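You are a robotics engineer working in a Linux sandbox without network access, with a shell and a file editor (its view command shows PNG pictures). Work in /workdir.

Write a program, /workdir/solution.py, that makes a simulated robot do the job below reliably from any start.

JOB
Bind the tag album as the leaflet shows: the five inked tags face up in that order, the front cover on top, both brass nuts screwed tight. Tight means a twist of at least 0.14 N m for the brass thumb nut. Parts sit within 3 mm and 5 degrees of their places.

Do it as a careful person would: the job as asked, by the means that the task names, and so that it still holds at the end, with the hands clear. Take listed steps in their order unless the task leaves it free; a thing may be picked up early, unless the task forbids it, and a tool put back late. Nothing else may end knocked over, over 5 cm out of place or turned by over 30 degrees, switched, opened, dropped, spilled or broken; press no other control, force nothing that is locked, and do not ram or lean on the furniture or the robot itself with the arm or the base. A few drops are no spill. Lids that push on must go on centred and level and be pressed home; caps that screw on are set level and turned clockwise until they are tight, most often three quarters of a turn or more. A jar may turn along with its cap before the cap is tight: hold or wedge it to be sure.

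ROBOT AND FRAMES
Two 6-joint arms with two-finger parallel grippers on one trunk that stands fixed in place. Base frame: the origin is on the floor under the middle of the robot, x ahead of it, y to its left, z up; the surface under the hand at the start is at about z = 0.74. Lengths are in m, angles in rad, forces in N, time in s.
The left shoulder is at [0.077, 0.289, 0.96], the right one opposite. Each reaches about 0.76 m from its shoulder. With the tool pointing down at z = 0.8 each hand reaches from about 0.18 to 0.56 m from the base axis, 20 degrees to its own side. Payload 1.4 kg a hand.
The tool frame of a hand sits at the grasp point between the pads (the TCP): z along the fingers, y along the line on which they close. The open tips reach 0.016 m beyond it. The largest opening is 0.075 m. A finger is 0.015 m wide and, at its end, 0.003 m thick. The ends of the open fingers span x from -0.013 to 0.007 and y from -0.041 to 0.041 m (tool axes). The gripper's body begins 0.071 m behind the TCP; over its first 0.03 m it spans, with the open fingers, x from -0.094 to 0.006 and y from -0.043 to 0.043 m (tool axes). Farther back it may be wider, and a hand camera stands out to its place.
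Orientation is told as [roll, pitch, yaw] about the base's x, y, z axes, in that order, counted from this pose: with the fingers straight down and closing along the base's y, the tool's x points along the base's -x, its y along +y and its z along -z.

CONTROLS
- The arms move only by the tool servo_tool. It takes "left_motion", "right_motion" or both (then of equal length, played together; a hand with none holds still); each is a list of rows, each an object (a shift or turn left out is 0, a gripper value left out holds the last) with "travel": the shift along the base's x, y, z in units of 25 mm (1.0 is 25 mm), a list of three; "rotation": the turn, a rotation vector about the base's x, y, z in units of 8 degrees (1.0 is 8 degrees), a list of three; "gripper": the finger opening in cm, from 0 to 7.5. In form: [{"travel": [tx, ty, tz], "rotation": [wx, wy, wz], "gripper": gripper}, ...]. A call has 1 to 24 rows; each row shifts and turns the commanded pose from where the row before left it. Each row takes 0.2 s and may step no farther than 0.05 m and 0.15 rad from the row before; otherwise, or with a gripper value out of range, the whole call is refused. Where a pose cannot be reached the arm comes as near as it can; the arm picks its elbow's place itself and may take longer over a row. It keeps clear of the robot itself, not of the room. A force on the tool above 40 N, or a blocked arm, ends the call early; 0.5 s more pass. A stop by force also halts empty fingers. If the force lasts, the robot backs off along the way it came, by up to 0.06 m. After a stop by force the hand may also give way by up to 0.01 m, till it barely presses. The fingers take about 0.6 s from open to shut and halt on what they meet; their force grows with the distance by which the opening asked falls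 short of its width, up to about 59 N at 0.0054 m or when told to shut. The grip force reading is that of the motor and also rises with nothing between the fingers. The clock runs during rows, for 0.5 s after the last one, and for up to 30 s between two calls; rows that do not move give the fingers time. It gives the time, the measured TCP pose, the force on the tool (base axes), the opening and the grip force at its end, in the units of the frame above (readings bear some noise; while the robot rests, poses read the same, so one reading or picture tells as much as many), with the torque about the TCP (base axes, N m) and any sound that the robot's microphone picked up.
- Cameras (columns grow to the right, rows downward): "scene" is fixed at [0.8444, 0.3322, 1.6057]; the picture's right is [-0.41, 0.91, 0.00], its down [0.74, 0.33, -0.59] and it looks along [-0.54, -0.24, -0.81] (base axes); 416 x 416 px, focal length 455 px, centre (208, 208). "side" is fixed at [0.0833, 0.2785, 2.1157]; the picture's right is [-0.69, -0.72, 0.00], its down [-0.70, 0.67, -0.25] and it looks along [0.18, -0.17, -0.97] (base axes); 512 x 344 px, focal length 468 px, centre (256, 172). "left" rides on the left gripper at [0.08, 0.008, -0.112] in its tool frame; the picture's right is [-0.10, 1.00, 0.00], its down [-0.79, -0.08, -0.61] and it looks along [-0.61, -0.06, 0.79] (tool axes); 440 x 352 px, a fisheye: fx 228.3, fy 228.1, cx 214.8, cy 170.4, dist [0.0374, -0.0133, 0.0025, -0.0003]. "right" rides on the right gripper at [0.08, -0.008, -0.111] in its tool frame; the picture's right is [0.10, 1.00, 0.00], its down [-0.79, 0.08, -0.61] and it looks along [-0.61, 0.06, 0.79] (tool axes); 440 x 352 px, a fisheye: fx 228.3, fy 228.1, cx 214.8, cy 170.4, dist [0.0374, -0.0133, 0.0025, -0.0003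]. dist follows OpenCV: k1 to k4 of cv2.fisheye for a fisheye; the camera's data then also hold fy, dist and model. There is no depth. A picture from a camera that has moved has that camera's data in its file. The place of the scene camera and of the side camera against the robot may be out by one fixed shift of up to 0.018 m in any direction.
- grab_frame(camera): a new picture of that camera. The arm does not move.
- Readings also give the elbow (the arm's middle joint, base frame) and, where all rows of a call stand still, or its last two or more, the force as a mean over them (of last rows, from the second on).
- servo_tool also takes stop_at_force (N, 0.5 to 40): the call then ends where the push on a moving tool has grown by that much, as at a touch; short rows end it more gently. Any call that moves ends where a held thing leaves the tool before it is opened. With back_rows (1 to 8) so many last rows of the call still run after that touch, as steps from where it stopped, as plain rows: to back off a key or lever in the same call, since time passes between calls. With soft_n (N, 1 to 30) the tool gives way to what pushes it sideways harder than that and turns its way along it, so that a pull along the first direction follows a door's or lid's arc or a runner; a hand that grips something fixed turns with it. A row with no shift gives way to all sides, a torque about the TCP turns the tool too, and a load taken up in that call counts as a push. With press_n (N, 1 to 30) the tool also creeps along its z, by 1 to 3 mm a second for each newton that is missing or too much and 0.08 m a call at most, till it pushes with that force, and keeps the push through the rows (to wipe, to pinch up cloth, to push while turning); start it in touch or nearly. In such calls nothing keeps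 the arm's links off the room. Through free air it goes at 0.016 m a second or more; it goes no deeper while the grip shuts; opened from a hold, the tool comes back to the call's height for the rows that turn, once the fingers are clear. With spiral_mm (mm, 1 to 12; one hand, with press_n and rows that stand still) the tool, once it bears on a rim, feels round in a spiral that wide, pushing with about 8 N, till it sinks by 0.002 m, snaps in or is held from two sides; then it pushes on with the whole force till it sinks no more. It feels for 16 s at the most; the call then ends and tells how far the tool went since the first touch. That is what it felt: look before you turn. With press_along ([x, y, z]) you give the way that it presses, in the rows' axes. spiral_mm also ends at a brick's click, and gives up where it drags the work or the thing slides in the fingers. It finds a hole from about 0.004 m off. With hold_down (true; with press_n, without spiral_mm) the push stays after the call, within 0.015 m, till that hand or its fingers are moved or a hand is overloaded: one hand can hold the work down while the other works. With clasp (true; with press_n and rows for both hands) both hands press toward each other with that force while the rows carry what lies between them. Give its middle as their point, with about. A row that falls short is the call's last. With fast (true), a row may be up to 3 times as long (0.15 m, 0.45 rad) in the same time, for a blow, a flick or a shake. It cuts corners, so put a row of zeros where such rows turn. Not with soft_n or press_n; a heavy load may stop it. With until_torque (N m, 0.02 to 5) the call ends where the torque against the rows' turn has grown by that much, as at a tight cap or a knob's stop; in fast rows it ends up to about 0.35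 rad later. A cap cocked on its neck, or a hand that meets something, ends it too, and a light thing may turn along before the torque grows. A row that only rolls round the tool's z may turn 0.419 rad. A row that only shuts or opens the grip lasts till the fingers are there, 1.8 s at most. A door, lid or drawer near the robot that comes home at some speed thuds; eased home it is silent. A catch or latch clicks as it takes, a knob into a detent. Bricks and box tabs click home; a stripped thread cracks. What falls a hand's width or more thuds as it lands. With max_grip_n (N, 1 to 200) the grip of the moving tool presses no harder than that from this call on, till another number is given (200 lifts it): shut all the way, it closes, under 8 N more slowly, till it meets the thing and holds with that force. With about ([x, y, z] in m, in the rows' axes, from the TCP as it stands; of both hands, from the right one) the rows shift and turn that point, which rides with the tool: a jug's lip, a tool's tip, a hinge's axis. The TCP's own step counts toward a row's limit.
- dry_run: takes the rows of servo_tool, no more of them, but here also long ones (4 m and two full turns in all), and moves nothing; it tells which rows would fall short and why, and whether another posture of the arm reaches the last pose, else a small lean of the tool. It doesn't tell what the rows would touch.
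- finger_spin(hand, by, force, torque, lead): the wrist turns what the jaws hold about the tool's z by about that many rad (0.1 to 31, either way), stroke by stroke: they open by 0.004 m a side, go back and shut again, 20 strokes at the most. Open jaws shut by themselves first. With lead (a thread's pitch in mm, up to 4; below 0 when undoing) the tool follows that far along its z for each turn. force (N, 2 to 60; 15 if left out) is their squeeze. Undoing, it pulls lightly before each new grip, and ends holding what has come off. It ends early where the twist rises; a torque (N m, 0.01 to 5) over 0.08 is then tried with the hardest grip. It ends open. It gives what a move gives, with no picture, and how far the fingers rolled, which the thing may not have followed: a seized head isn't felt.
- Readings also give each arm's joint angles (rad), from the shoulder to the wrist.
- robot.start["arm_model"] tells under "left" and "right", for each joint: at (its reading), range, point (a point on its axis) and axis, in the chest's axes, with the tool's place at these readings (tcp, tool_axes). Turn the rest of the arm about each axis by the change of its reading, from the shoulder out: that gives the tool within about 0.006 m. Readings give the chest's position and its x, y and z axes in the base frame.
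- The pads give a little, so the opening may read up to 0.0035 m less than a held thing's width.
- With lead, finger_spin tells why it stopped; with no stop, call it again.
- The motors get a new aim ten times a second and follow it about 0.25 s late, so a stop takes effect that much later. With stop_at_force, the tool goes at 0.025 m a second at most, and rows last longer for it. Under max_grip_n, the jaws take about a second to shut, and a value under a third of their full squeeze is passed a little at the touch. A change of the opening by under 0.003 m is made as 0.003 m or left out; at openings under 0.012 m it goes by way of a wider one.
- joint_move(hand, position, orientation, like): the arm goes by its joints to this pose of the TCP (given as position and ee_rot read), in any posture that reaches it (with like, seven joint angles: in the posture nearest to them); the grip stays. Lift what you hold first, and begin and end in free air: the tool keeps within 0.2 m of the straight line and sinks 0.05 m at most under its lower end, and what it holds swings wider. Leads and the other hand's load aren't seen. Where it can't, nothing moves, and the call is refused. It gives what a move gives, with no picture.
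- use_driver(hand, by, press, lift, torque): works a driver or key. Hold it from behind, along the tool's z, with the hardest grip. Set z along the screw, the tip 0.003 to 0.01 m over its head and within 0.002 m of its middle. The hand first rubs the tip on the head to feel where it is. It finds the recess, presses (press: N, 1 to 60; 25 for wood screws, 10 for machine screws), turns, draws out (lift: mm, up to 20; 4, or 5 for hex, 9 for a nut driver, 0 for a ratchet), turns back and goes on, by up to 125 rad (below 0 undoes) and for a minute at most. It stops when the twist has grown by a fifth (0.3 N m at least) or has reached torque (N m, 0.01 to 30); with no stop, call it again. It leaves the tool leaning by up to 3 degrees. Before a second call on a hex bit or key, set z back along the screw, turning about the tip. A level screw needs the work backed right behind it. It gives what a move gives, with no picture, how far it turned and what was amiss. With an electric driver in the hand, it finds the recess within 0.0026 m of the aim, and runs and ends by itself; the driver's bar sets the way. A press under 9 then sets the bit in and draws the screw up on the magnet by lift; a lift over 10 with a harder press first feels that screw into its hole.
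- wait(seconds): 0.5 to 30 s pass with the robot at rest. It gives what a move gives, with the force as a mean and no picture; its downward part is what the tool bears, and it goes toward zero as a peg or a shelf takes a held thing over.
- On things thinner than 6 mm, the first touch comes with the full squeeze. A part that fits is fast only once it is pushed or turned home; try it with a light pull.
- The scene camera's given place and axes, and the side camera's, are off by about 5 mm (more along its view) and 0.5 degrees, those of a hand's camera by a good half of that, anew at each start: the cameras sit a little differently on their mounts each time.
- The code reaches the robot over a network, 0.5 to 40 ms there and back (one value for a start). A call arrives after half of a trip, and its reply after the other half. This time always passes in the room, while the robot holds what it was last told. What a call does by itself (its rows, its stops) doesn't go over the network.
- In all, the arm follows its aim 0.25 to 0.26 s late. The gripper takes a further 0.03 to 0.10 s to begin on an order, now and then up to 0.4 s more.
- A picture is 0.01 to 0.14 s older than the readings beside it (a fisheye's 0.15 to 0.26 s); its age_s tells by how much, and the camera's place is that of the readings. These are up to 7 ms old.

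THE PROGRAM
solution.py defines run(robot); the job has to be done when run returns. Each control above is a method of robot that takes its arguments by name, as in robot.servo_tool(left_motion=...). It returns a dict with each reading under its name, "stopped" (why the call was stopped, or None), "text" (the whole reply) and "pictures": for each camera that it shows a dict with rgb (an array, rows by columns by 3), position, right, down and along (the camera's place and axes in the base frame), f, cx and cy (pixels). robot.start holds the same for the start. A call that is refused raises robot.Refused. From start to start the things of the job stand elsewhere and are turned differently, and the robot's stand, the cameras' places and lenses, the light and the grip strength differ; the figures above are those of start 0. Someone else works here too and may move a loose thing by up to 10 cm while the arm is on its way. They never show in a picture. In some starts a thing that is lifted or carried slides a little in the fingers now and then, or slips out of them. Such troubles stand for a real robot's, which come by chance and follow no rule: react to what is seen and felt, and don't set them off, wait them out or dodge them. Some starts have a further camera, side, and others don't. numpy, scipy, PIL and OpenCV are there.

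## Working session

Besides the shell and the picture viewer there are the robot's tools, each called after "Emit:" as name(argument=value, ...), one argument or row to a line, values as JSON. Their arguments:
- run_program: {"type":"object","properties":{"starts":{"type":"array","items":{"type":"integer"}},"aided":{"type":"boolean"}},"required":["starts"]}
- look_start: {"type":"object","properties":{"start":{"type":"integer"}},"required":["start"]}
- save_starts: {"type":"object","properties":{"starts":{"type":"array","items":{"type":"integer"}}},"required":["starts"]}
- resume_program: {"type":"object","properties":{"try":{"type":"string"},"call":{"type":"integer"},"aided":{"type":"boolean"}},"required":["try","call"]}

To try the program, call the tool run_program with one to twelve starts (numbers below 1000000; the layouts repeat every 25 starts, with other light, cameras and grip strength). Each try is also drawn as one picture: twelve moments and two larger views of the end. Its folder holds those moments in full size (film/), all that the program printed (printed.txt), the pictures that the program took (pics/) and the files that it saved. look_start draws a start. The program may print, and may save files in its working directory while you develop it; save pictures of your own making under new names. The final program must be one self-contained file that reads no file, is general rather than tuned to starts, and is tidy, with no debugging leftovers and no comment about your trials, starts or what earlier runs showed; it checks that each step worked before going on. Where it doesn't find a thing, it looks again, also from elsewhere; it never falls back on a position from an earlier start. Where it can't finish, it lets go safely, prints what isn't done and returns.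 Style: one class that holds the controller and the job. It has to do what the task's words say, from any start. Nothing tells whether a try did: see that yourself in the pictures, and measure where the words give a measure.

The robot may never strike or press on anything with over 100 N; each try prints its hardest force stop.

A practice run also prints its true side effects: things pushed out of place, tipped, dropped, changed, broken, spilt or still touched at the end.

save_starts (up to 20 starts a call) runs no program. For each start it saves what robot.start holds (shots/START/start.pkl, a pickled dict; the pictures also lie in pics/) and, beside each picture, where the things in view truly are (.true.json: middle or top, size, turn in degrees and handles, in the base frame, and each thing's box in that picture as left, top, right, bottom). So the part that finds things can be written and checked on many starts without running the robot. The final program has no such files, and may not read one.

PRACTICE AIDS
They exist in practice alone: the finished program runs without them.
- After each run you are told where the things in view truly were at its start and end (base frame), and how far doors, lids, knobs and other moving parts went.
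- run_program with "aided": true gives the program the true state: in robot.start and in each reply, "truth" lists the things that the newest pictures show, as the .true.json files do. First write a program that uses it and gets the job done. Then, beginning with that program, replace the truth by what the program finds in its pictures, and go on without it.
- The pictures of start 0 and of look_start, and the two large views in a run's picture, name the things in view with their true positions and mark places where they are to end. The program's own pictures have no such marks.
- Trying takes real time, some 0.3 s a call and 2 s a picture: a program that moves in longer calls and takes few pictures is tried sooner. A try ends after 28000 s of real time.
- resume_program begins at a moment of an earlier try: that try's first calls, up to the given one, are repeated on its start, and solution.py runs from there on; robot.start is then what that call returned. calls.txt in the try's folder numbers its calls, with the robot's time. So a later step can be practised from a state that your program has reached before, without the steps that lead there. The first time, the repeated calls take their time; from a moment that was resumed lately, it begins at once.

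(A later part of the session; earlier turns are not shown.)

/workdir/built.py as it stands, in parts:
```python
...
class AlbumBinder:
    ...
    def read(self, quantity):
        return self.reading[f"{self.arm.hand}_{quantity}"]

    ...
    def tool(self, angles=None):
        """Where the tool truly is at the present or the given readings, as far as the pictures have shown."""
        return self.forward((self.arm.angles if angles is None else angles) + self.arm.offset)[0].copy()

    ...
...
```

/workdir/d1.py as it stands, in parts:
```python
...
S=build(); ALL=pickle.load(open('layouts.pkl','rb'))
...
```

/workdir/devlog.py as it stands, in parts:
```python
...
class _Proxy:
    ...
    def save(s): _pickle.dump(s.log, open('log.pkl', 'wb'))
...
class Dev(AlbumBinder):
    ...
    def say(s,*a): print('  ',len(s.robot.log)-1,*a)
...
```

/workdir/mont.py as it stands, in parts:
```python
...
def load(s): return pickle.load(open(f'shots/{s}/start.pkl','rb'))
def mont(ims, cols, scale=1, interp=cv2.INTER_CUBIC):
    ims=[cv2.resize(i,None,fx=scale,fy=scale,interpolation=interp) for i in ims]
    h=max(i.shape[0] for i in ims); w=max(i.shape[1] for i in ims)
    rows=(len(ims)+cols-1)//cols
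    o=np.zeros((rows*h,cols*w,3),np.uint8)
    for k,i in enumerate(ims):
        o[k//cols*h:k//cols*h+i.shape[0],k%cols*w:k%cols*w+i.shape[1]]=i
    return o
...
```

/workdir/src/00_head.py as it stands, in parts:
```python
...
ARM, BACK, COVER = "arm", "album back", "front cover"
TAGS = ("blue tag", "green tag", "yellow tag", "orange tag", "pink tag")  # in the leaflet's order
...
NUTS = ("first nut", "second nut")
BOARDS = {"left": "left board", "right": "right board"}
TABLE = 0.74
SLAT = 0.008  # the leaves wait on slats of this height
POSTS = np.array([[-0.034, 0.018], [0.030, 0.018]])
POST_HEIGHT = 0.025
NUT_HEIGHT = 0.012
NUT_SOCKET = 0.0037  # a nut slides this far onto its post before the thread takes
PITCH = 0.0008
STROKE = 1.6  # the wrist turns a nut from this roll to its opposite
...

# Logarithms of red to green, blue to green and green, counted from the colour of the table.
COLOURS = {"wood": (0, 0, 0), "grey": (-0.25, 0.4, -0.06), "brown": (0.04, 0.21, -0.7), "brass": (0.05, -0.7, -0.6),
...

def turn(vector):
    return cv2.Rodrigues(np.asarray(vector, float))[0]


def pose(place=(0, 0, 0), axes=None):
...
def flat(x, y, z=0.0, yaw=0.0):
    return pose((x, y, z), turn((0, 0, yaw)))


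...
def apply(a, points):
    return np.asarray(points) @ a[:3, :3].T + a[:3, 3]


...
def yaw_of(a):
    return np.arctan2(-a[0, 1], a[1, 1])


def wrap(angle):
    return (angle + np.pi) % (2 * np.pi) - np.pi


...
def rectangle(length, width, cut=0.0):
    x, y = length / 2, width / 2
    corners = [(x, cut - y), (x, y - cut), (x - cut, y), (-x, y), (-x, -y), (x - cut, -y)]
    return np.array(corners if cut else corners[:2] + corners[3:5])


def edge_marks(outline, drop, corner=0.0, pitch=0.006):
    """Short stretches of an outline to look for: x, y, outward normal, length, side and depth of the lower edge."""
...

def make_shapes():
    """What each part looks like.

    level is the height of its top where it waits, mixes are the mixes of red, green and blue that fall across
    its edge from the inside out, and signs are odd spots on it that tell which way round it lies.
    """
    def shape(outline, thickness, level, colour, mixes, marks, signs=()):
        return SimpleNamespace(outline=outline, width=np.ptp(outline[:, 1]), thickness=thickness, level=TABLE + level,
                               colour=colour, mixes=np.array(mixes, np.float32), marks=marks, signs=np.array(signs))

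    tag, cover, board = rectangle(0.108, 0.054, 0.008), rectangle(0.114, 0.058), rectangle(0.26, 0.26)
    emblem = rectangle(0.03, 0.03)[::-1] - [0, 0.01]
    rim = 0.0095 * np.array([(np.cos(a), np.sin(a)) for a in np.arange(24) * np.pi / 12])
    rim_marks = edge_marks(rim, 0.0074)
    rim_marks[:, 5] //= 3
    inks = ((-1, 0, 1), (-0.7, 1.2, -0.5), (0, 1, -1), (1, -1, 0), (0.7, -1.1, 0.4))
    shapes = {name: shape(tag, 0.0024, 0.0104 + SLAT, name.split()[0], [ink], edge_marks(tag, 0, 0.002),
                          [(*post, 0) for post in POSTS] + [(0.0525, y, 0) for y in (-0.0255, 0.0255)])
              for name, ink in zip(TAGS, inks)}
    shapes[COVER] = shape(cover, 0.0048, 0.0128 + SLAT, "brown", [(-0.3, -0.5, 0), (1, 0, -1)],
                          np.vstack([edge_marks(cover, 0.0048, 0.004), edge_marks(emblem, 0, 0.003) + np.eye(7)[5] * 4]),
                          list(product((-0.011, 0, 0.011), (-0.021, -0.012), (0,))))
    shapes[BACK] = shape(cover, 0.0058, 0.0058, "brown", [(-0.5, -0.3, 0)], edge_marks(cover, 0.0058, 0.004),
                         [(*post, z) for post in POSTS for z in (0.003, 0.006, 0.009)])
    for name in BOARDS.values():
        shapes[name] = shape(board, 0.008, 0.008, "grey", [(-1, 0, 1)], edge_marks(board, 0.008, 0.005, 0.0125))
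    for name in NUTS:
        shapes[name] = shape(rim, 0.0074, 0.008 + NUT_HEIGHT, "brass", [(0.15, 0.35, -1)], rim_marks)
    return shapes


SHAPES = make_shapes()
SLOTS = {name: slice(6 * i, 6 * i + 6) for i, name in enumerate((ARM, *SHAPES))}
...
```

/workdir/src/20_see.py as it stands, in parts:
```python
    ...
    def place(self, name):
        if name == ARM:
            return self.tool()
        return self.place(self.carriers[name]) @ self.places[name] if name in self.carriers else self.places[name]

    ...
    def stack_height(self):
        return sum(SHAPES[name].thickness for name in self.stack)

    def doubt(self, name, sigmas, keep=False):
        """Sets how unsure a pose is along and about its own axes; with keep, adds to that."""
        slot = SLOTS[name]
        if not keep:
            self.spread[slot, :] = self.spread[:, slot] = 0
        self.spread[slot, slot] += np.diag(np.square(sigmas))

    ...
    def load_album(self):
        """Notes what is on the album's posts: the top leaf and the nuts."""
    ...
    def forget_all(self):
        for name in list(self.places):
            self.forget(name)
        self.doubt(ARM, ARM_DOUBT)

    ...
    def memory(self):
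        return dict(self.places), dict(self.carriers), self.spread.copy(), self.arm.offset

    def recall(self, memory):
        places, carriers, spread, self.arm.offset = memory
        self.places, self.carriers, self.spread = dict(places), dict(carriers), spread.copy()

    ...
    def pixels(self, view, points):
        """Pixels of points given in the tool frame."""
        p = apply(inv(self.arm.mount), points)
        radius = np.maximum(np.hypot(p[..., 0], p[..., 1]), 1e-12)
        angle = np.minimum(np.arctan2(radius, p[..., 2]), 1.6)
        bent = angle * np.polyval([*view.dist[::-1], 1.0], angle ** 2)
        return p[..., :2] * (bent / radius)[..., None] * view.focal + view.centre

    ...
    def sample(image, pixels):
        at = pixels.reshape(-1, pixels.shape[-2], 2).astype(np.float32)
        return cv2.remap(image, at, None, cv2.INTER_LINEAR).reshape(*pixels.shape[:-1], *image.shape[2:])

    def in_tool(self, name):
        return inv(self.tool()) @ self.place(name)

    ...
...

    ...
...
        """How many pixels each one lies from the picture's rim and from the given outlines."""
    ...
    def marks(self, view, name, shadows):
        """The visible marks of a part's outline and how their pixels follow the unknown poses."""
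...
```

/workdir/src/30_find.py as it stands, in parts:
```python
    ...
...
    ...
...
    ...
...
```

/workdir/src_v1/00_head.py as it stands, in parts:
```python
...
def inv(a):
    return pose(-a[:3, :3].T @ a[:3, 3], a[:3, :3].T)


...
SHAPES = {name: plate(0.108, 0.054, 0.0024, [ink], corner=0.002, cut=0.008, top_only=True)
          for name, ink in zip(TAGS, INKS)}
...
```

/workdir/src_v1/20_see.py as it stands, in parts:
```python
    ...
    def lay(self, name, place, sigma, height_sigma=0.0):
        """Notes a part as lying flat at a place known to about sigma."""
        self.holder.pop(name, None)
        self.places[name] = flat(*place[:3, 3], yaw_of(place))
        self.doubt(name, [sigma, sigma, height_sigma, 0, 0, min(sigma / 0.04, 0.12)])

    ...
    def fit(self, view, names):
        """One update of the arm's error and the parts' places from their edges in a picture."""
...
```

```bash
        depth = self.stack_height() if name in self.stack else NUT_HEIGHT if name in NUTS else shape.thickness
        corners = [(x, y, z) for x, y in shape.outline[::max(1, len(shape.outline) // 12)] for z in (0, -depth)]
        return self.shadow(view, apply(self.in_tool(name), corners))

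    def shadows_over(self, view, level):
        """Outlines of everything that can hide what lies at this level."""
        above = [name for name in self.places if name not in BOARDS.values()
                 and self.place(name)[2, 3] > level + 0.0005 and self.in_tool(name)[2, 3] > -0.05]
        return view.gripper + [self.part_shadow(view, name) for name in above]

    @staticmethod
    def clearance(view, pixels, shadows):
        """How many pixels each one lies from the picture's rim and from the given outlines."""
        half = np.array(view.image.shape[1::-1]) / 2
        clear = np.minimum((half - np.abs(pixels - half)).min(-1), 245 - np.linalg.norm(pixels - half, axis=-1))
        for outline in shadows:
            sides = np.roll(outline, -1, 0) - outline
            normals = sides[:, ::-1] * [1, -1] / np.maximum(np.linalg.norm(sides, axis=1), 1e-6)[:, None]
            clear = np.minimum(clear, (pixels @ normals.T - (outline * normals).sum(1)).max(-1))
        return clear

    def calibrate(self, views):
        """Corrects the camera's place on the hand so that the fingertips appear where they are."""
        image = np.sort([view.image.mean(2) for view in views], axis=0)[len(views) // 2]
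        image = cv2.resize(image, None, fx=4, fy=4, interpolation=cv2.INTER_CUBIC)
        tips = np.array([[0.007, side * (views[0].opening / 2 + 0.0016), 0.0148] for side in (-1, 1)])
        seen = []
        for x, y in ((self.pixels(views[0], tips) + 0.5) * 4).astype(int):
            patch = image[y - 60:y + 60, x - 60:x + 60]
            dark = patch < (np.percentile(patch, 5) + np.median(patch[:60])) / 2
            labels = cv2.connectedComponents(dark.astype(np.uint8))[1]
            rows, columns = np.nonzero(labels == np.bincount(labels[-1], dark[-1]).argmax())
            end = rows < rows.min() + 6
            seen.append(np.array([columns[end].mean() + 0.5 + x - 60, rows.min() + y - 60]) / 4 - 0.5)
        found = least_squares(lambda shift: (self.pixels(views[0], tips + shift) - seen).ravel(), np.zeros(3))
        if np.abs(found.fun).max() > 1.0 or np.linalg.norm(found.x) > 0.009:
            return False
        self.arm.mount[:3, 3] -= found.x
        return True

    # ------------------------------------------------------------------ tracking by edges

    def marks(self, view, name, shadows):
        """The visible marks of a part's outline and how their pixels follow the unknown poses."""
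        shape, frame = SHAPES[name], self.in_tool(name)
        eye = apply(inv(frame), self.arm.mount[:3, 3])
        xy, out, size, side, drop = np.hsplit(shape.marks, [2, 4, 5, 6])
        facing = ((eye[:2] - xy) * out).sum(1) > 0
        local = np.c_[xy, -drop[:, 0] * facing]
        along = np.c_[-out[:, 1], out[:, 0], np.zeros(len(xy))] * size
        strip = self.pixels(view, apply(frame, local[:, None] + along[:, None] * np.linspace(-0.42, 0.42, 7)[:, None]))
        points, pixel = apply(frame, local), strip[:, 3]
        run = strip[:, -1] - strip[:, 0]
        length = np.maximum(np.linalg.norm(run, axis=1), 1e-9)
        normal = run[:, ::-1] * [-1, 1] / length[:, None]
        moved = self.pixels(view, points[:, None] + 1e-5 * np.eye(3)) - pixel[:, None]
        slope = (moved * normal[:, None]).sum(2) / 1e-5
        jacobian = np.zeros((len(xy), len(self.spread)))
        for link in self.chain(name):
            if link != ARM:
                frame = self.in_tool(link)
                own = slope @ frame[:3, :3]
                jacobian[:, SLOTS[link]] = np.c_[own, np.cross(apply(inv(frame), points), own)]
        if ARM not in self.chain(name):
            joints = np.kron(np.eye(2), self.tool()[:3, :3].T) @ self.jacobian()
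            jacobian[:, SLOTS[ARM]] = -np.c_[slope, np.cross(points, slope)] @ joints
        clear = self.clearance(view, strip[:, ::3], shadows).min(1)
        keep = (clear > 3) & (length > 0.8) & (np.linalg.norm(points, axis=1) < 0.4)
        room = np.minimum(clear - 2, 0.4 * shape.width * np.linalg.norm(slope, axis=1))
        return SimpleNamespace(strip=strip[keep], normal=normal[keep], jacobian=jacobian[keep], room=room[keep],
                               side=side[keep, 0].astype(int))

    def find_edges(self, view, name, marks):
        """Offset along the normal, and strength, of the best edge within reach of each mark."""
        steps = np.arange(-np.ceil(marks.reach.max()) - 3, np.ceil(marks.reach.max()) + 3.1, 0.5)
        lines = marks.strip[:, :, None] + marks.normal[:, None, None] * steps[:, None]
        profile = self.sample(view.image, lines).mean(1) @ SHAPES[name].mixes.T
        fall = (-2 * gaussian_filter1d(profile, 1.6, axis=1, order=1, mode="nearest")).max(2)
        peak = (fall[:, 1:-1] >= fall[:, :-2]) & (fall[:, 1:-1] >= fall[:, 2:])
        distance = np.abs(steps[1:-1]) / marks.reach[:, None]
        merit = np.where(peak & (distance <= 1), fall[:, 1:-1] * (1 - 0.4 * distance ** 2), 0)
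        rows, best = np.arange(len(fall)), merit.argmax(1) + 1
        before, strength, after = (fall[rows, best + i] for i in (-1, 0, 1))
        offset = steps[best] + 0.25 * (after - before) / np.maximum(2 * strength - before - after, 1e-6)
        return offset, np.where(merit.max(1) > 0, strength, 0)

    def correct(self, step):
        self.arm.offset = self.arm.offset + step[SLOTS[ARM]]
        for name, place in self.places.items():
            self.places[name] = place @ pose(step[SLOTS[name]][:3], turn(step[SLOTS[name]][3:]))

    def fit(self, view, widest=16):
        """One update of the arm's error and the parts' places from their edges in a picture.

        Returns for each part, with all that it carries, which of its visible marks met an edge.
        """
        prior, total, posterior = self.spread, np.zeros(len(self.spread)), self.spread
        for round_ in range(7):
            if round_ in (0, 2, 4):
                shadows = {name: self.shadows_over(view, self.place(name)[2, 3]) for name in self.places}
            edges = {}
            for name in self.places:
                marks = self.marks(view, name, shadows[name])
                if len(marks.side):
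                    sigma = np.sqrt(np.einsum("ij,ij->i", marks.jacobian @ prior, marks.jacobian))
                    marks.reach = np.maximum(np.minimum(np.minimum(2.5 * sigma, widest) * 0.55 ** round_, marks.room), 2.2)
                    marks.offset, strength = self.find_edges(view, name, marks)
                    marks.trust = np.clip((strength - 1.5) / 4, 0, 1)
                    marks.variance = 0.2 ** 2 + 0.12 ** 2 * np.bincount(marks.side)[marks.side]
                    edges[name] = marks
            if not edges:
                break
            jacobian, offset, reach, trust, variance = (
                np.concatenate([getattr(marks, key) for marks in edges.values()])
                for key in ("jacobian", "offset", "reach", "trust", "variance"))
            step = np.zeros(len(prior))
            for tightness in (0.8, 0.5, 0.3, 0.25):
                weight = trust / variance / (1 + ((offset - jacobian @ step) / (tightness * reach)) ** 2) ** 2
                weight *= (2.2 / reach) ** 2
                posterior = np.linalg.solve(np.eye(len(prior)) + prior @ (jacobian.T * weight) @ jacobian, prior)
                step = posterior @ jacobian.T @ (weight * (offset + jacobian @ total)) - total
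            total += step
            self.correct(step)
        self.spread = (posterior + posterior.T) / 2
        support = {}
        for name, marks in edges.items():
            root = BACK if BACK in self.chain(name) else name
            support[root] = np.r_[support.get(root, []), (marks.trust > 0.3) & (np.abs(marks.offset) < 0.9)]
        view.edges = edges  #D
        return support

    def track(self, view):
        """Fits the tracked parts to a picture and drops those that are plainly not where they should be."""
        slid = False
        while True:
            memory = self.memory()
            view.support = self.fit(view)
            shares = {name: met.mean() for name, met in view.support.items() if len(met) >= 8}
            worst = min(shares, key=shares.get, default=None)
            if worst is None or shares[worst] > 0.4 or (slid and worst == self.held()):
                return
            self.recall(memory)
            self.say("lost", worst, round(shares[worst], 2), len(view.support[worst]))  #D
            if worst == self.held():
                self.doubt(worst, [0.006, 0.001, 0.003, 0.04, 0.12, 0.04], keep=True)
                slid = True
            else:
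                self.forget(worst)

    def look(self, *wanted):
        """Takes a picture, updates what is tracked and searches it for the wanted parts that are not."""
        view = self.make_view(self.robot.grab_frame(camera=self.arm.hand)["pictures"][self.arm.hand])
        self.track(view)
        for name in wanted:
            if name not in self.places:
                self.find(view, name)
        return view

E
cat > src/30_find.py <<'E'
    # ------------------------------------------------------------------ finding by colour and shape

    def chart(self, view, level, colour):
        """How much each cell of a level looks like a colour: 1 for yes, -1 for no, 0 where it is hidden."""
        points = apply(inv(self.tool()), np.dstack([GRID, np.full(GRID.shape[:2], level)]))
        pixels = self.pixels(view, points)
        seen = (np.linalg.norm(points, axis=2) < 0.42) & (self.clearance(view, pixels, []) > 2)
        seen[seen] = self.clearance(view, pixels[seen], self.shadows_over(view, level + 0.02)) > 1
        rgb = self.sample(cv2.GaussianBlur(view.image, (0, 0), 0.9), pixels)[seen] + 1
        wood = (np.abs(np.log(rgb[:, ::2] / rgb[:, 1:2]) - [0.28, -0.45]) < 0.2).all(1) & (GRID[seen][:, 0] > 0.35)
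        if wood.sum() > 3000:
            self.arm.woods.append(np.median(rgb[wood], axis=0))
        chart = np.zeros(GRID.shape[:2], np.float32)
        if self.arm.woods:
            logs = np.log(rgb / np.median(self.arm.woods, axis=0) + 0.03)
            features = logs[:, [0, 2, 1]] - logs[:, 1:2] * [1, 1, 0]
            misfit = np.square((features[:, None] - list(COLOURS.values())) / COLOUR_SPREAD).sum(2) / 2
            odds = np.exp(misfit.min(1, keepdims=True) - misfit)
            kin = [name == colour or {name, colour} == {"brass", "yellow"} for name in COLOURS]
            chart[seen] = 2 * odds[:, kin].sum(1) / odds.sum(1) - 1
        return chart

    @staticmethod
    def stencil(outline, yaw):
        """A filter that answers to a band of colour inside an outline and none outside it."""
        half = int(np.linalg.norm(outline, axis=1).max() / CELL) + 6
        corners = outline @ turn((0, 0, yaw))[:2, :2].T / CELL + half
        body = cv2.fillConvexPoly(np.zeros((2 * half + 1,) * 2, np.uint8), np.round(corners * 16).astype(np.int32), 1, 8, 4)
        inner = body * (cv2.distanceTransform(body, cv2.DIST_L2, 3) <= 6)
        outer = (1 - body) * (cv2.distanceTransform(1 - body, cv2.DIST_L2, 3) <= 4)
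        return (inner / inner.sum() - outer / outer.sum()).astype(np.float32) / 2

    def candidates(self, view, name, level):
        """The likeliest level poses of a part, up to half a turn."""
        shape = SHAPES[name]
        chart = self.chart(view, level, shape.colour)
        if (chart > 0).sum() < 0.3 * cv2.contourArea((shape.outline / CELL).astype(np.float32)):
            return
        yaws = np.radians([0] if name in NUTS else range(-45, 45, 5) if name in BOARDS.values() else range(-90, 90, 6))
        scores = np.array([cv2.filter2D(chart, -1, self.stencil(shape.outline, yaw), borderType=cv2.BORDER_CONSTANT)
                           for yaw in yaws])
        best = scores.max(0)
        for _ in range(4):
            cell = np.unravel_index(best.argmax(), best.shape)
            view.score = best[cell]  #D
            if best[cell] < (0.35 if name in BOARDS.values() else 0.5):
                return
            yield flat(*GRID[cell], level, yaws[scores[:, cell[0], cell[1]].argmax()])
            best[np.linalg.norm(GRID - GRID[cell], axis=2) < shape.width] = 0

    def oddness(self, view, name, points):
        """How far, on average, the picture at these points of a part is from the part's usual colour."""
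        plain = np.array(list(product(np.linspace(-0.045, 0.045, 10), np.linspace(-0.02, 0.02, 5), (0,))))
        pixels = self.pixels(view, apply(self.in_tool(name), np.vstack([points, plain])))
        logs = np.log(self.sample(view.image, pixels) + 8)
        odd = np.linalg.norm(logs[:len(points)] - np.median(logs[len(points):], axis=0), axis=1)
        shown = self.clearance(view, pixels[:len(points)], view.gripper) > 1
        return np.minimum(odd[shown], 1).mean() if shown.any() else np.nan

    def right_way(self, view, name):
        """Above zero where the part's signs are seen in their places, below where it lies the other way round."""
        signs = SHAPES[name].signs
        return self.oddness(view, name, signs) - self.oddness(view, name, signs * [-1, -1, 1])

    def suits(self, name, place):
        """Whether a part could lie there at all."""
        if name in BOARDS.values():
            return (place[1, 3] > 0) == (name == BOARDS["left"])
        twins = [other for other in self.places if SHAPES[other].colour == SHAPES[name].colour]
        return all(np.linalg.norm(self.place(other)[:2, 3] - place[:2, 3]) > 0.8 * SHAPES[name].width for other in twins
                   if other != BACK or not self.stack and name != COVER)

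    def find(self, view, name):
        """Searches a picture for a part, and tracks it if its outline fits.  The album is known by its top leaf."""
        top = self.stack[-1] if name == BACK and self.stack else name
        level = SHAPES[name].level + (self.stack_height() if name == BACK else 0)
        memory = self.memory()
        for place in self.candidates(view, top, level):
            if self.suits(top, place) and self.try_place(view, name, top, place):
                return
            self.recall(memory)

    def try_place(self, view, name, top, place):
        hint = self.hints.get(name, np.eye(4))
        if len(SHAPES[top].signs) and abs(wrap(yaw_of(place) - yaw_of(hint))) > np.pi / 2:
            place = place @ flat(0, 0, 0, np.pi)
        memory = self.memory()
        for flip in (0, np.pi):
            self.recall(memory)
            self.lay(name, flat(*place[:2, 3], SHAPES[name].level, yaw_of(place) + flip), 0.003)
            if name == BACK:
                self.load_album()
            met = self.fit(view, 7).get(name, [])
            sign = self.right_way(view, top) if len(SHAPES[top].signs) else 1
            self.say("try", name, round(float(view.score), 2), len(met), round(np.mean(met), 2) if len(met) else 0, round(sign, 2))  #D
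            if len(met) < 0.35 * len(SHAPES[top].marks) or np.mean(met) < 0.55:
                return False
            if sign > (-0.2 if top in TAGS else 0.2):
                view.support[name] = met
                return top != BACK or not self.oddness(view, BACK, SHAPES[COVER].signs) > 0.5
        return False

E
mv src/40_job.py src_v1/40_job_old.py
python - <<'E'
import re
s=open('/workdir/dv.py').read()
s=s.replace("'album tag board':'tag board','album cover board':'cover board'","'album tag board':'left board','album cover board':'right board'")
open('/workdir/dv.py','w').write(s)
import pickle
A=pickle.load(open('/workdir/layouts.pkl','rb'))
for P in A.values():
    if 'tag board' in P: P['left board']=P.pop('tag board'); P['right board']=P.pop('cover board')
pickle.dump(A,open('/workdir/layouts.pkl','wb'))
E
cat > d1.py <<'E'
"""offline survey replay on the detector dataset"""
from dv import *; import time
S=build(); ALL=pickle.load(open('layouts.pkl','rb'))
class B(S.AlbumBinder):
    def say(s,*a): s.said.append(a)
def frames(s):
    g=glob.glob(f'runs/02[12]_start{s}/log.pkl')
    if not g: return
    L=pickle.load(open(g[0],'rb')); b=B(types.SimpleNamespace(start=L[0][2])); b.said=[]
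    for i,(n,k,r,_) in enumerate(L):
        if n=='servo_tool':
            h=[x for x in S.SIDES if x+'_motion' in k][0]
            if h!=b.arm.hand: b.forget_all(); b.arm=b.arms[h]
            b.note(r)
        elif n=='grab_frame': yield b,b.make_view(r['pictures'][k['camera']]),i
if __name__=='__main__':
    for s in map(int,sys.argv[1:]):
        for b,v,i in frames(s):
            t=time.time(); b.said=[]; b.track(v)
            for n in (*S.BOARDS.values(),S.BACK,*S.LEAVES,*S.NUTS):
                if n not in b.places: b.find(v,n)
            print(s,b.arm.hand,i,'%.1fs'%(time.time()-t),[tuple(a[1:]) if a[0]=='try' else a for a in b.said])
E
python d1.py 1 2>&1 | sed 's/np.float64//g; s/np.float32//g' | cut -c1-420
```

```text
1 left 3 2.5s [('blue tag', 0.82, 48, (0.98), (0.6)), ('green tag', 0.83, 48, (0.85), (0.45)), ('yellow tag', 0.52, 34, (0.97), (0.22)), ('orange tag', 0.54, 34, (1.0), (0.41)), ('front cover', 0.55, 68, (0.75), (0.05)), ('front cover', 0.55, 68, (0.78), (-0.05)), ('first nut', 0.53, 14, (0.57), 1)]
1 left 5 1.5s [('left board', 0.56, 60, (1.0), 1), ('second nut', 0.54, 21, (0.71), 1)]
1 left 7 1.2s [('lost', 'first nut', (0.33), 24), ('pink tag', 0.7, 42, (0.98), (0.31))]
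1 left 9 0.9s [('right board', 0.46, 45, (1.0), 1)]
1 left 11 1.0s [('album back', 0.57, 52, (1.0), (0.88)), ('front cover', 0.53, 68, (0.76), (-0.03)), ('front cover', 0.53, 68, (0.79), (0.02))]
1 left 13 0.4s []
1 right 18 1.8s [('right board', 0.38, 64, (1.0), 1), ('pink tag', 0.82, 48, (0.98), (0.36))]
1 right 20 1.4s []
1 right 22 1.6s [('album back', 0.58, 52, (1.0), (0.88)), ('front cover', 0.59, 68, (1.0), (0.85))]
1 right 24 1.3s [('yellow tag', 0.73, 48, (1.0), (0.36)), ('first nut', 0.55, 24, (1.0), 1)]
1 right 26 0.6s []
1 right 28 0.6s []
```

```bash
cd /workdir; cat > d2.py <<'E'
"""truth-aligned colour samples"""
from d1 import *
out={}; crops=[]
for s in range(25):
    T=ALL[s]; last=None
    for b,v,i in frames(s) or []:
        if b.arm.hand!=last: last=b.arm.hand
        for n in T: b.put(n,T[n],[.001,.001,.0003,0,0,.01 if 'nut' not in n else 0])
        best=None; mem=b.memory()
        b.doubt(S.ARM,[.01]*6,keep=True); sup=b.fit(v); sup=b.fit(v)
        al=np.concatenate(list(sup.values()))
        if al.mean()<.75: print(s,i,'poor',round(al.mean(),2)); b.recall(mem); continue
        b.chart(v,.74,'grey')
        if not b.arm.woods: continue
        w=np.median(b.arm.woods,0); im=cv2.GaussianBlur(v.image,(0,0),.9)
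        def feats(P,level):
            pts=S.apply(S.inv(b.tool()),P); px=b.pixels(v,pts)
            ok=(b.clearance(v,px,b.shadows_over(v,level))>2)&(np.linalg.norm(pts,axis=1)<.35)
            l=np.log((b.sample(im,px[None])[0][ok]+1)/w+.03); return np.c_[l[:,0]-l[:,1],l[:,2]-l[:,1],l[:,1]]
        rng=np.random.default_rng(i)
        for n in T:
            sh=S.SHAPES[n]; ext=np.ptp(sh.outline,axis=0)/2-.003
            p=rng.uniform(-1,1,(150,2))*ext
            if 'nut' in n: p=rng.uniform(-1,1,(60,2))*.008; p=p[np.hypot(*p.T)<.008]
            if n==S.COVER: p=p[(abs(p[:,0])>.018)|(p[:,1]>.008)]
            out.setdefault(sh.colour,[]).append(feats(S.apply(b.place(n),np.c_[p,np.zeros(len(p))]),b.place(n)[2,3]))
        c=T[S.BACK][:2,3]; p=rng.uniform(-1,1,(200,2))*[.12,.07]+[max(.47,c[0]),(T['left board'][1,3]+T['right board'][1,3])/2]
        out.setdefault('wood',[]).append(feats(np.c_[p,np.full(len(p),.74)],.74))
        for n in S.NUTS:
            px=b.pixels(v,b.in_tool(n)[:3,3]); 
            if b.clearance(v,px[None],v.gripper)[0]>20 and np.linalg.norm(b.in_tool(n)[:3,3])<.25:
                x,y=px.astype(int); crops.append(v.image[y-18:y+18,x-18:x+18].astype(np.uint8))
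out={k:np.vstack(x) for k,x in out.items()}; pickle.dump(out,open('col2.pkl','wb'))
for k,f in out.items(): print(k,len(f),'med',np.median(f,0),'p5',np.percentile(f,5,0),'p95',np.percentile(f,95,0))
save('v/a.png',mont(crops[::2][:60],12,3))
E
python d2.py
```

```text
21 16 poor 0.56
brown 37092 med [ 0.05  0.2  -0.7 ] p5 [-0.05  0.08 -1.11] p95 [ 0.12  0.29 -0.39]
blue 11661 med [-0.46  1.   -0.52] p5 [-0.56  0.61 -1.03] p95 [-0.24  1.18  0.29]
green 19156 med [-0.75 -0.52 -0.13] p5 [-0.93 -0.73 -0.47] p95 [-0.43 -0.22  0.41]
yellow 17307 med [-0.06 -0.89  0.08] p5 [-0.22 -1.44 -0.34] p95 [-0.    0.05  0.53]
orange 8533 med [ 0.41 -0.68 -0.43] p5 [ 0.01 -1.12 -0.83] p95 [0.55 0.04 0.27]
pink 18729 med [ 0.44  0.65 -0.4 ] p5 [ 0.04  0.46 -0.88] p95 [0.66 0.8  0.32]
brass 12929 med [ 0.01 -0.36 -0.04] p5 [-0.22 -0.54 -0.43] p95 [0.08 0.11 0.59]
grey 20192 med [-0.25  0.4  -0.04] p5 [-0.28  0.37 -0.43] p95 [-0.22  0.43  0.11]
wood 28712 med [-0.01  0.01  0.06] p5 [-0.03 -0.04 -0.23] p95 [0.03 0.06 0.24]
```

View /workdir/v/a.png

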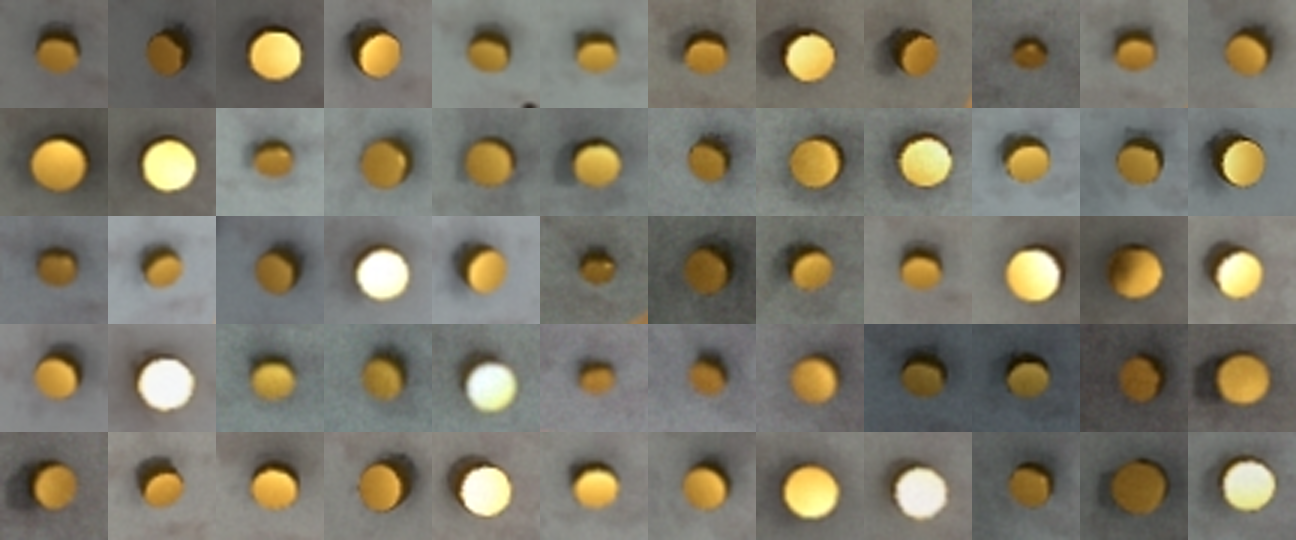

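```bash
cd /workdir; python - <<'E'
s=open('src/00_head.py').read()
a=s.index('# Logarithms of red'); b=s.index('\n\n\ndef turn')
s=s[:a]+'''# Mean and spread of the logarithms of red to green, blue to green and green, counted from the table's colour.
COLOURS = {"wood": ((0, 0, 0), (0.04, 0.06, 0.22)),
           "grey": ((-0.25, 0.4, -0.1), (0.04, 0.06, 0.3)),
           "brown": ((0.05, 0.2, -0.7), (0.06, 0.08, 0.3)),
           "brass": ((0.01, -0.38, -0.1), (0.06, 0.14, 0.3)),
           "blue": ((-0.45, 1.0, -0.5), (0.12, 0.2, 0.4)),
           "green": ((-0.75, -0.5, -0.1), (0.16, 0.2, 0.35)),
           "yellow": ((-0.07, -0.9, 0.1), (0.07, 0.35, 0.35)),
           "orange": ((0.4, -0.7, -0.4), (0.13, 0.28, 0.35)),
           "pink": ((0.42, 0.65, -0.4), (0.17, 0.13, 0.4))}'''+s[b:]
open('src/00_head.py','w').write(s)
s=open('src/30_find.py').read()
a=s.index('            misfit = np.square'); b=s.index('            kin = ')
s=s[:a]+'''            means, spreads = np.array(list(COLOURS.values()), np.float32).transpose(1, 0, 2)
            odds = (1 + np.square((features[:, None] - means) / spreads).sum(2) / 6) ** -4.5 / spreads.prod(1)
'''+s[b:]
open('src/30_find.py','w').write(s)
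E
cat > d3.py <<'E'
"""fresh detection in every frame, scored against the truth"""
from d1 import *; import collections
R=[]
for s in map(int,sys.argv[2:]):
    T=ALL[s]
    for b,v,i in frames(s) or []:
        b.said=[]
        # truth seen through this frame's aligned pose
        b.forget_all(); b.hints={}; off0=b.arm.offset
        for n in (*S.BOARDS.values(),S.BACK,*S.LEAVES,*S.NUTS):
            b.forget_all(); b.hints={}; b.arm.offset=np.zeros(6); b.said=[]; v.support={}; t=time.time(); b.find(v,n); t=time.time()-t
            found=n in b.places; Ts=[T[k] for k in S.NUTS] if n in S.NUTS else [T[n]]
            if n==S.NUTS[1]: continue
            px=[b.pixels(v,S.apply(S.inv(b.tool())@x,np.c_[S.SHAPES[n].marks[:,:2],np.zeros(len(S.SHAPES[n].marks))])) for x in Ts]
            vis=max((b.clearance(v,p,v.gripper)>3).mean()*(np.linalg.norm((S.inv(b.tool())@x)[:3,3])<.3) for p,x in zip(px,Ts))
            err=yaw=None
            if found:
                P=b.place(n); err=min(np.linalg.norm(P[:2,3]-x[:2,3]) for x in Ts); yaw=S.wrap(S.yaw_of(P)-S.yaw_of(Ts[0]))
                if 'board' in n: yaw=S.wrap(4*yaw)/4
                if 'nut' in n: yaw=0
            R.append((s,i,n,vis,found,err,yaw,[tuple(map(float,a[2:])) for a in b.said],t))
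pickle.dump(R,open(sys.argv[1],'wb'))
E
(python d3.py r1.pkl 0 1 2 3 4 5 6 7 8 9 10 11 & python d3.py r2.pkl 12 13 14 15 16 17 18 19 20 21 23 24; wait)
cat > d4.py <<'E'
import pickle,numpy as np
R=pickle.load(open('r1.pkl','rb'))+pickle.load(open('r2.pkl','rb'))
for n in dict.fromkeys(r[2] for r in R):
    X=[r for r in R if r[2]==n]; V=[r for r in X if r[3]>(.9 if 'board' not in n else .6)]
    bad=[r for r in X if r[4] and (r[5]>.04 or abs(r[6])>.2)]
    good=[r for r in X if r[4] and r not in bad]
    G=np.array([r[7][-1] for r in good])
    print(n,'visible',len(V),'missed',sum(not r[4] for r in V),'good',len(good),'bad',len(bad),'score',np.percentile(G[:,0],[5,50]),'supp',np.percentile(G[:,2],[1,5]).round(2),'sign',np.nanpercentile(G[:,3],[0,5,50]).round(2),'t %.2f'%np.mean([r[8] for r in X]))
    for r in bad[:6]: print('    BAD',r[:2],round(r[5],3),round(r[6],2),r[7])
    for r in [r for r in V if not r[4]][:5]: print('    miss',r[:2],r[7])
E
python d4.py
```

```text
left board visible 69 missed 8 good 94 bad 0 score [0.36  0.435] supp [0.73 0.83] sign [1. 1. 1.] t 0.39
    miss (1, 3) []
    miss (9, 3) []
    miss (11, 3) []
    miss (11, 24) []
    miss (13, 20) []
right board visible 61 missed 5 good 118 bad 0 score [0.3585 0.43  ] supp [0.58 0.67] sign [1. 1. 1.] t 0.38
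    miss (3, 18) []
    miss (6, 18) []
    miss (14, 24) []
    miss (19, 16) [(0.46, 60.0, 0.53, 1.0)]
    miss (20, 16) []
album back visible 104 missed 2 good 176 bad 3 score [0.54 0.72] supp [0.86 0.95] sign [0.39 0.54 0.86] t 0.45
    BAD (1, 18) 0.284 -1.24 [(0.59, 39.0, 0.97, 0.5600000023841858)]
    BAD (1, 20) 0.288 -1.24 [(0.62, 38.0, 0.84, 0.5199999809265137)]
    BAD (17, 5) 0.041 -0.09 [(0.56, 52.0, 0.98, 0.6299999952316284)]
    miss (23, 20) [(0.56, 48.0, 1.0, 0.1899999976158142), (0.56, 48.0, 1.0, -0.1899999976158142)]
    miss (24, 9) [(0.72, 46.0, 1.0, 0.1899999976158142), (0.72, 46.0, 1.0, -0.1899999976158142)]
blue tag visible 35 missed 1 good 78 bad 3 score [0.5285 0.695 ] supp [0.86 0.9 ] sign [-0.2  -0.15  0.28] t 0.27
    BAD (2, 24) 0.02 3.13 [(0.59, 24.0, 0.96, -0.3700000047683716), (0.59, 24.0, 0.88, 0.3700000047683716)]
    BAD (6, 22) 0.059 0.05 [(0.55, 48.0, 1.0, 0.18000000715255737)]
    BAD (13, 5) 0.009 -3.13 [(0.81, 48.0, 0.98, -0.2199999988079071), (0.81, 48.0, 0.85, 0.2199999988079071)]
    miss (17, 3) []
green tag visible 60 missed 0 good 131 bad 1 score [0.55 0.76] supp [0.84 0.9 ] sign [-0.15  0.07  0.35] t 0.33
    BAD (13, 20) 0.042 0.06 [(0.5, 40.0, 0.92, -0.14000000059604645)]
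yellow tag visible 56 missed 1 good 108 bad 7 score [0.5335 0.74  ] supp [0.87 0.94] sign [-0.2  -0.08  0.31] t 0.34
    BAD (0, 22) 0.01 -3.1 [(0.58, 33.0, 1.0, -0.4000000059604645), (0.58, 29.0, 0.93, 0.3700000047683716)]
    BAD (6, 20) 0.061 0.08 [(0.56, 35.0, 1.0, 0.3700000047683716)]
    BAD (6, 22) 0.046 0.06 [(0.63, 48.0, 1.0, 0.15000000596046448)]
    BAD (8, 22) 0.01 -3.11 [(0.6, 33.0, 1.0, -0.49000000953674316), (0.6, 30.0, 0.93, 0.47999998927116394)]
    BAD (10, 22) 0.015 -3.12 [(0.51, 28.0, 1.0, -0.41999998688697815), (0.51, 25.0, 0.92, 0.41999998688697815)]
    BAD (14, 22) 0.044 0.02 [(0.6, 40.0, 1.0, 0.5199999809265137)]
    miss (21, 3) []
orange tag visible 21 missed 1 good 44 bad 2 score [0.543 0.67 ] supp [0.88 1.  ] sign [-0.19 -0.08  0.39] t 0.24
    BAD (12, 20) 0.018 3.07 [(0.56, 32.0, 0.97, -0.4399999976158142), (0.56, 30.0, 1.0, 0.46000000834465027)]
    BAD (23, 20) 0.019 3.08 [(0.57, 19.0, 1.0, -0.4699999988079071), (0.57, 18.0, 1.0, 0.38999998569488525)]
    miss (7, 13) []
pink tag visible 63 missed 2 good 118 bad 3 score [0.52 0.7 ] supp [0.78 0.88] sign [-0.17  0.01  0.26] t 0.35
    BAD (12, 7) 0.012 -3.07 [(0.5, 29.0, 0.97, -0.23000000417232513), (0.5, 27.0, 0.93, 0.2199999988079071)]
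    BAD (17, 5) 0.057 -0.03 [(0.52, 23.0, 0.96, 0.1899999976158142)]
    BAD (23, 16) 0.004 3.13 [(0.51, 32.0, 0.94, -0.20000000298023224), (0.51, 35.0, 0.83, 0.14000000059604645)]
    miss (21, 18) []
    miss (21, 20) []
front cover visible 41 missed 0 good 70 bad 13 score [0.52 0.67] supp [0.63 0.73] sign [0.24 0.55 0.88] t 0.47
    BAD (1, 9) 0.264 -1.89 [(0.77, 68.0, 0.76, -0.20999999344348907), (0.77, 68.0, 0.76, 0.20999999344348907)]
    BAD (2, 22) 0.336 0.04 [(0.68, 68.0, 0.76, 0.11999999731779099), (0.68, 68.0, 0.76, -0.11999999731779099), (0.51, 55.0, 0.62, 0.3400000035762787)]
    BAD (3, 7) 0.235 2.33 [(0.6, 55.0, 0.71, -0.25999999046325684), (0.6, 47.0, 0.83, 0.25999999046325684)]
    BAD (3, 9) 0.247 2.33 [(0.66, 68.0, 0.76, -0.2199999988079071), (0.66, 68.0, 0.76, 0.2199999988079071)]
    BAD (8, 26) 0.311 0.08 [(0.57, 68.0, 0.56, 0.6499999761581421)]
    BAD (10, 7) 0.293 -0.49 [(0.59, 61.0, 0.74, 0.36000001430511475)]
first nut visible 141 missed 3 good 164 bad 17 score [0.64 0.76] supp [0.88 0.96] sign [1. 1. 1.] t 0.20
    BAD (2, 24) 0.184 0 [(0.7, 24.0, 0.58, 1.0)]
    BAD (3, 13) 0.314 0 [(0.51, 16.0, 0.56, 1.0)]
    BAD (6, 24) 0.219 0 [(0.72, 24.0, 0.58, 1.0)]
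    BAD (10, 24) 0.141 0 [(0.75, 24.0, 0.58, 1.0)]
    BAD (11, 24) 0.172 0 [(0.7, 24.0, 0.71, 1.0)]
    BAD (11, 26) 0.158 0 [(0.73, 19.0, 0.58, 1.0)]
    miss (1, 9) []
    miss (11, 28) []
    miss (12, 26) [(0.6, 24.0, 0.5, 1.0)]
```

```bash
cd /workdir; python - <<'E'
s=open('src/30_find.py').read()
a=s.index('    def oddness'); 
s=s[:a]+'''    def oddness(self, view, name, points):
        """How far, on average, the picture at these points of a part is from the part's usual colour."""
        plain = np.array(list(product(np.linspace(-0.045, 0.045, 10), np.linspace(-0.02, 0.02, 5), (0,))))
        pixels = self.pixels(view, apply(self.in_tool(name), np.vstack([points, plain])))
        logs = np.log(self.sample(view.image, pixels) + 8)
        odd = np.linalg.norm(logs[:len(points)] - np.median(logs[len(points):], axis=0), axis=1)
        shown = self.clearance(view, pixels[:len(points)], view.gripper) > 1
        return np.minimum(odd[shown], 1).mean() if shown.mean() >= 0.5 else np.nan

    def bears_signs(self, view, name):
        """Tells the two brown plates apart, and which way round they lie: by the back's posts and the cover's emblem."""
        emblem, emblem_turned, posts, posts_turned = (self.oddness(view, name, signs * [way, way, 1])
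                                                      for signs in (EMBLEM_SPOTS, POST_SPOTS) for way in (1, -1))
        self.say("signs", emblem, emblem_turned, posts, posts_turned)  #D
        if name == COVER:
            return emblem > emblem_turned + 0.45
        return posts > posts_turned + 0.35 and emblem < 0.55 and emblem_turned < 0.55

    def suits(self, name, place):
        """Whether a part could lie there: a board on its own side, a loose nut apart from the other one."""
        if name in BOARDS.values():
            return (place[1, 3] > 0) == (name == BOARDS["left"])
        others = [other for other in NUTS if name in NUTS and other in self.places]
        return all(np.linalg.norm(self.place(other)[:2, 3] - place[:2, 3]) > 0.016 for other in others)

    def find(self, view, name):
        """Searches a picture for a part, and tracks it if its outline fits.  The album is known by its top leaf."""
        top = self.stack[-1] if name == BACK and self.stack else name
        level = SHAPES[name].level + (self.stack_height() if name == BACK else 0)
        last_yaw, memory = yaw_of(self.hints.get(name, np.eye(4))), self.memory()
        for place in self.candidates(view, top, level):
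            yaw = last_yaw + wrap(2 * (yaw_of(place) - last_yaw)) / 2
            for flip in (0, np.pi)[:self.suits(top, place) * (1 + (top in (BACK, COVER)))]:
                self.lay(name, flat(*place[:2, 3], SHAPES[name].level, yaw + flip), 0.003)
                if name == BACK:
                    self.load_album()
                met = view.support[name] = self.fit(view, 7).get(name, np.zeros(1))
                self.say("try", name, round(float(view.score), 2), len(met), round(np.mean(met), 2))  #D
                shown, fits = len(met) / len(SHAPES[top].marks), met.mean() > (0.8 if name in NUTS else 0.6)
                if shown > 0.35 and fits and (top not in (BACK, COVER) or self.bears_signs(view, top)):
                    return
                self.recall(memory)

'''
s=s.replace('(0.35 if name in BOARDS.values() else 0.5)','(0.3 if name in BOARDS.values() else 0.6 if name in NUTS else 0.5)')
open('src/30_find.py','w').write(s)
s=open('src/00_head.py').read()
a=s.index('def make_shapes'); b=s.index('SHAPES = make_shapes')
s=s[:a]+'''def make_shapes():
    """What each part looks like.

    level is the height of its top where it waits; mixes of red, green and blue fall across its edge from the inside out.
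    """
    def shape(outline, thickness, level, colour, mixes, marks):
        return SimpleNamespace(outline=outline, width=np.ptp(outline[:, 1]), thickness=thickness, level=TABLE + level,
                               colour=colour, mixes=np.array(mixes, np.float32), marks=marks)

    tag, plate, board = rectangle(0.108, 0.054, 0.008), rectangle(0.114, 0.058), rectangle(0.26, 0.26)
    emblem_marks = edge_marks(rectangle(0.03, 0.03)[::-1] - [0, 0.01], 0, 0.003)
    emblem_marks[:, 5] += 4
    rim = 0.0095 * np.array([(np.cos(a), np.sin(a)) for a in np.arange(24) * np.pi / 12])
    rim_marks = edge_marks(rim, 0.0074)
    rim_marks[:, 5] //= 3
    inks = ((-1, 0, 1), (-0.7, 1.2, -0.5), (0, 1, -1), (1, -1, 0), (0.7, -1.1, 0.4))
    shapes = {name: shape(tag, 0.0024, 0.0104 + SLAT, name.split()[0], [ink], edge_marks(tag, 0, 0.002))
              for name, ink in zip(TAGS, inks)}
    shapes[COVER] = shape(plate, 0.0048, 0.0128 + SLAT, "brown", [(-0.3, -0.5, 0), (1, 0, -1)],
                          np.vstack([edge_marks(plate, 0.0048, 0.004), emblem_marks]))
    shapes[BACK] = shape(plate, 0.0058, 0.0058, "brown", [(-0.5, -0.3, 0)], edge_marks(plate, 0.0058, 0.004))
    for name in BOARDS.values():
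        shapes[name] = shape(board, 0.008, 0.008, "grey", [(-1, 0, 1)], edge_marks(board, 0.008, 0.005, 0.0125))
    for name in NUTS:
        shapes[name] = shape(rim, 0.0074, 0.008 + NUT_HEIGHT, "brass", [(0.15, 0.35, -1)], rim_marks)
    return shapes


'''+s[b:]
s=s.replace('''POST_HEIGHT = 0.025
''','''POST_HEIGHT = 0.025
POST_SPOTS = np.array([(*post, z) for post in POSTS for z in (0.003, 0.006, 0.009)])
EMBLEM_SPOTS = np.array(list(product((-0.011, 0, 0.011), (-0.021, -0.012), (0,))))
''')
open('src/00_head.py','w').write(s)
s=open('d3.py').read().replace("[tuple(map(float,a[2:])) for a in b.said]","[tuple(round(float(x),2) for x in a[(2 if a[0]=='try' else 1):]) for a in b.said]"); open('d3.py','w').write(s)
s=open('d4.py').read().replace("G=np.array([r[7][-1] for r in good])","G=np.array([[x for x in r[7] if len(x)==3][-1] for r in good])").replace(",'sign',np.nanpercentile(G[:,3],[0,5,50]).round(2)","").replace("r[5]>.04","r[5]>.07"); open('d4.py','w').write(s)
E
(python d3.py r1.pkl 0 1 2 3 4 5 6 7 8 9 10 11 & python d3.py r2.pkl 12 13 14 15 16 17 18 19 20 21 23 24; wait); python d4.py
```

```text
left board visible 69 missed 0 good 130 bad 0 score [0.31 0.39] supp [0.69 0.82] t 0.37
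right board visible 62 missed 5 good 135 bad 1 score [0.33 0.41] supp [0.62 0.7 ] t 0.38
    BAD (23, 22) 0.42 -0.04 [(0.33, 60.0, 0.7)]
    miss (14, 16) [(0.43, 67.0, 0.58)]
    miss (14, 18) [(0.41, 66.0, 0.59)]
    miss (19, 16) [(0.46, 60.0, 0.53)]
    miss (20, 16) []
    miss (21, 24) [(0.37, 50.0, 0.56)]
album back visible 104 missed 5 good 169 bad 0 score [0.54 0.72] supp [0.86 0.94] t 0.43
    miss (6, 22) [(0.67, 52.0, 1.0), (0.74, 0.06, 0.23, 1.0), (0.67, 52.0, 1.0), (0.06, 0.74, 1.0, 0.23)]
    miss (10, 7) [(0.66, 46.0, 1.0), (0.61, 0.21, 0.39, 0.9), (0.66, 46.0, 1.0), (0.21, 0.61, 0.9, 0.39)]
    miss (12, 22) [(0.76, 52.0, 0.96), (0.69, 0.14, 0.34, 0.92), (0.76, 52.0, 0.96), (0.14, 0.69, 0.92, 0.34)]
    miss (23, 20) [(0.56, 48.0, 1.0), (0.3, 0.56, 0.82, 0.63), (0.56, 48.0, 1.0), (0.56, 0.3, 0.63, 0.82)]
    miss (24, 9) [(0.72, 46.0, 1.0), (0.07, 0.13, 0.46, 0.27), (0.72, 46.0, 1.0), (0.13, 0.07, 0.27, 0.46)]
blue tag visible 35 missed 1 good 81 bad 0 score [0.53 0.69] supp [0.86 0.9 ] t 0.27
    miss (17, 3) []
green tag visible 60 missed 0 good 132 bad 0 score [0.5455 0.76  ] supp [0.84 0.9 ] t 0.32
yellow tag visible 56 missed 1 good 115 bad 0 score [0.527 0.73 ] supp [0.87 0.95] t 0.32
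    miss (21, 3) []
orange tag visible 21 missed 1 good 46 bad 0 score [0.545 0.66 ] supp [0.88 0.98] t 0.24
    miss (7, 13) []
pink tag visible 63 missed 2 good 121 bad 0 score [0.52 0.7 ] supp [0.78 0.88] t 0.34
    miss (21, 18) []
    miss (21, 20) []
front cover visible 41 missed 3 good 69 bad 2 score [0.52 0.67] supp [0.68 0.76] t 0.45
    BAD (11, 24) 0.379 -0.82 [(0.61, 58.0, 0.62), (0.2, 0.29, 0.25, 0.56), (0.61, 58.0, 0.62), (0.29, 0.2, 0.56, 0.25), (0.5, 68.0, 0.6), (0.64, 0.16, 0.54, 0.09)]
    BAD (12, 22) 0.302 -0.1 [(0.73, 68.0, 0.74), (0.69, 0.13, 0.34, 0.94)]
    miss (3, 20) [(0.75, 65.0, 1.0), (0.35, 0.11, 0.77, 0.27), (0.75, 65.0, 0.82), (0.11, 0.35, 0.28, 0.78)]
    miss (5, 18) [(0.78, 68.0, 1.0), (0.43, 0.13, 0.82, 0.57), (0.78, 68.0, 0.82), (0.13, 0.43, 0.57, 0.84), (0.69, 68.0, 0.75), (0.13, 0.11, 1.0, 0.09), (0.69, 68.0, 0.74), (0.11, 0.13, 0.09, 1.0)]
    miss (8, 18) [(0.66, 68.0, 0.59), (0.66, 68.0, 0.59)]
first nut visible 138 missed 7 good 163 bad 1 score [0.641 0.76 ] supp [0.9  0.96] t 0.20
    BAD (17, 5) 0.071 0 [(0.62, 14.0, 1.0)]
    miss (1, 9) []
    miss (5, 28) []
    miss (10, 24) [(0.75, 24.0, 0.58)]
    miss (11, 28) []
    miss (12, 26) []
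```

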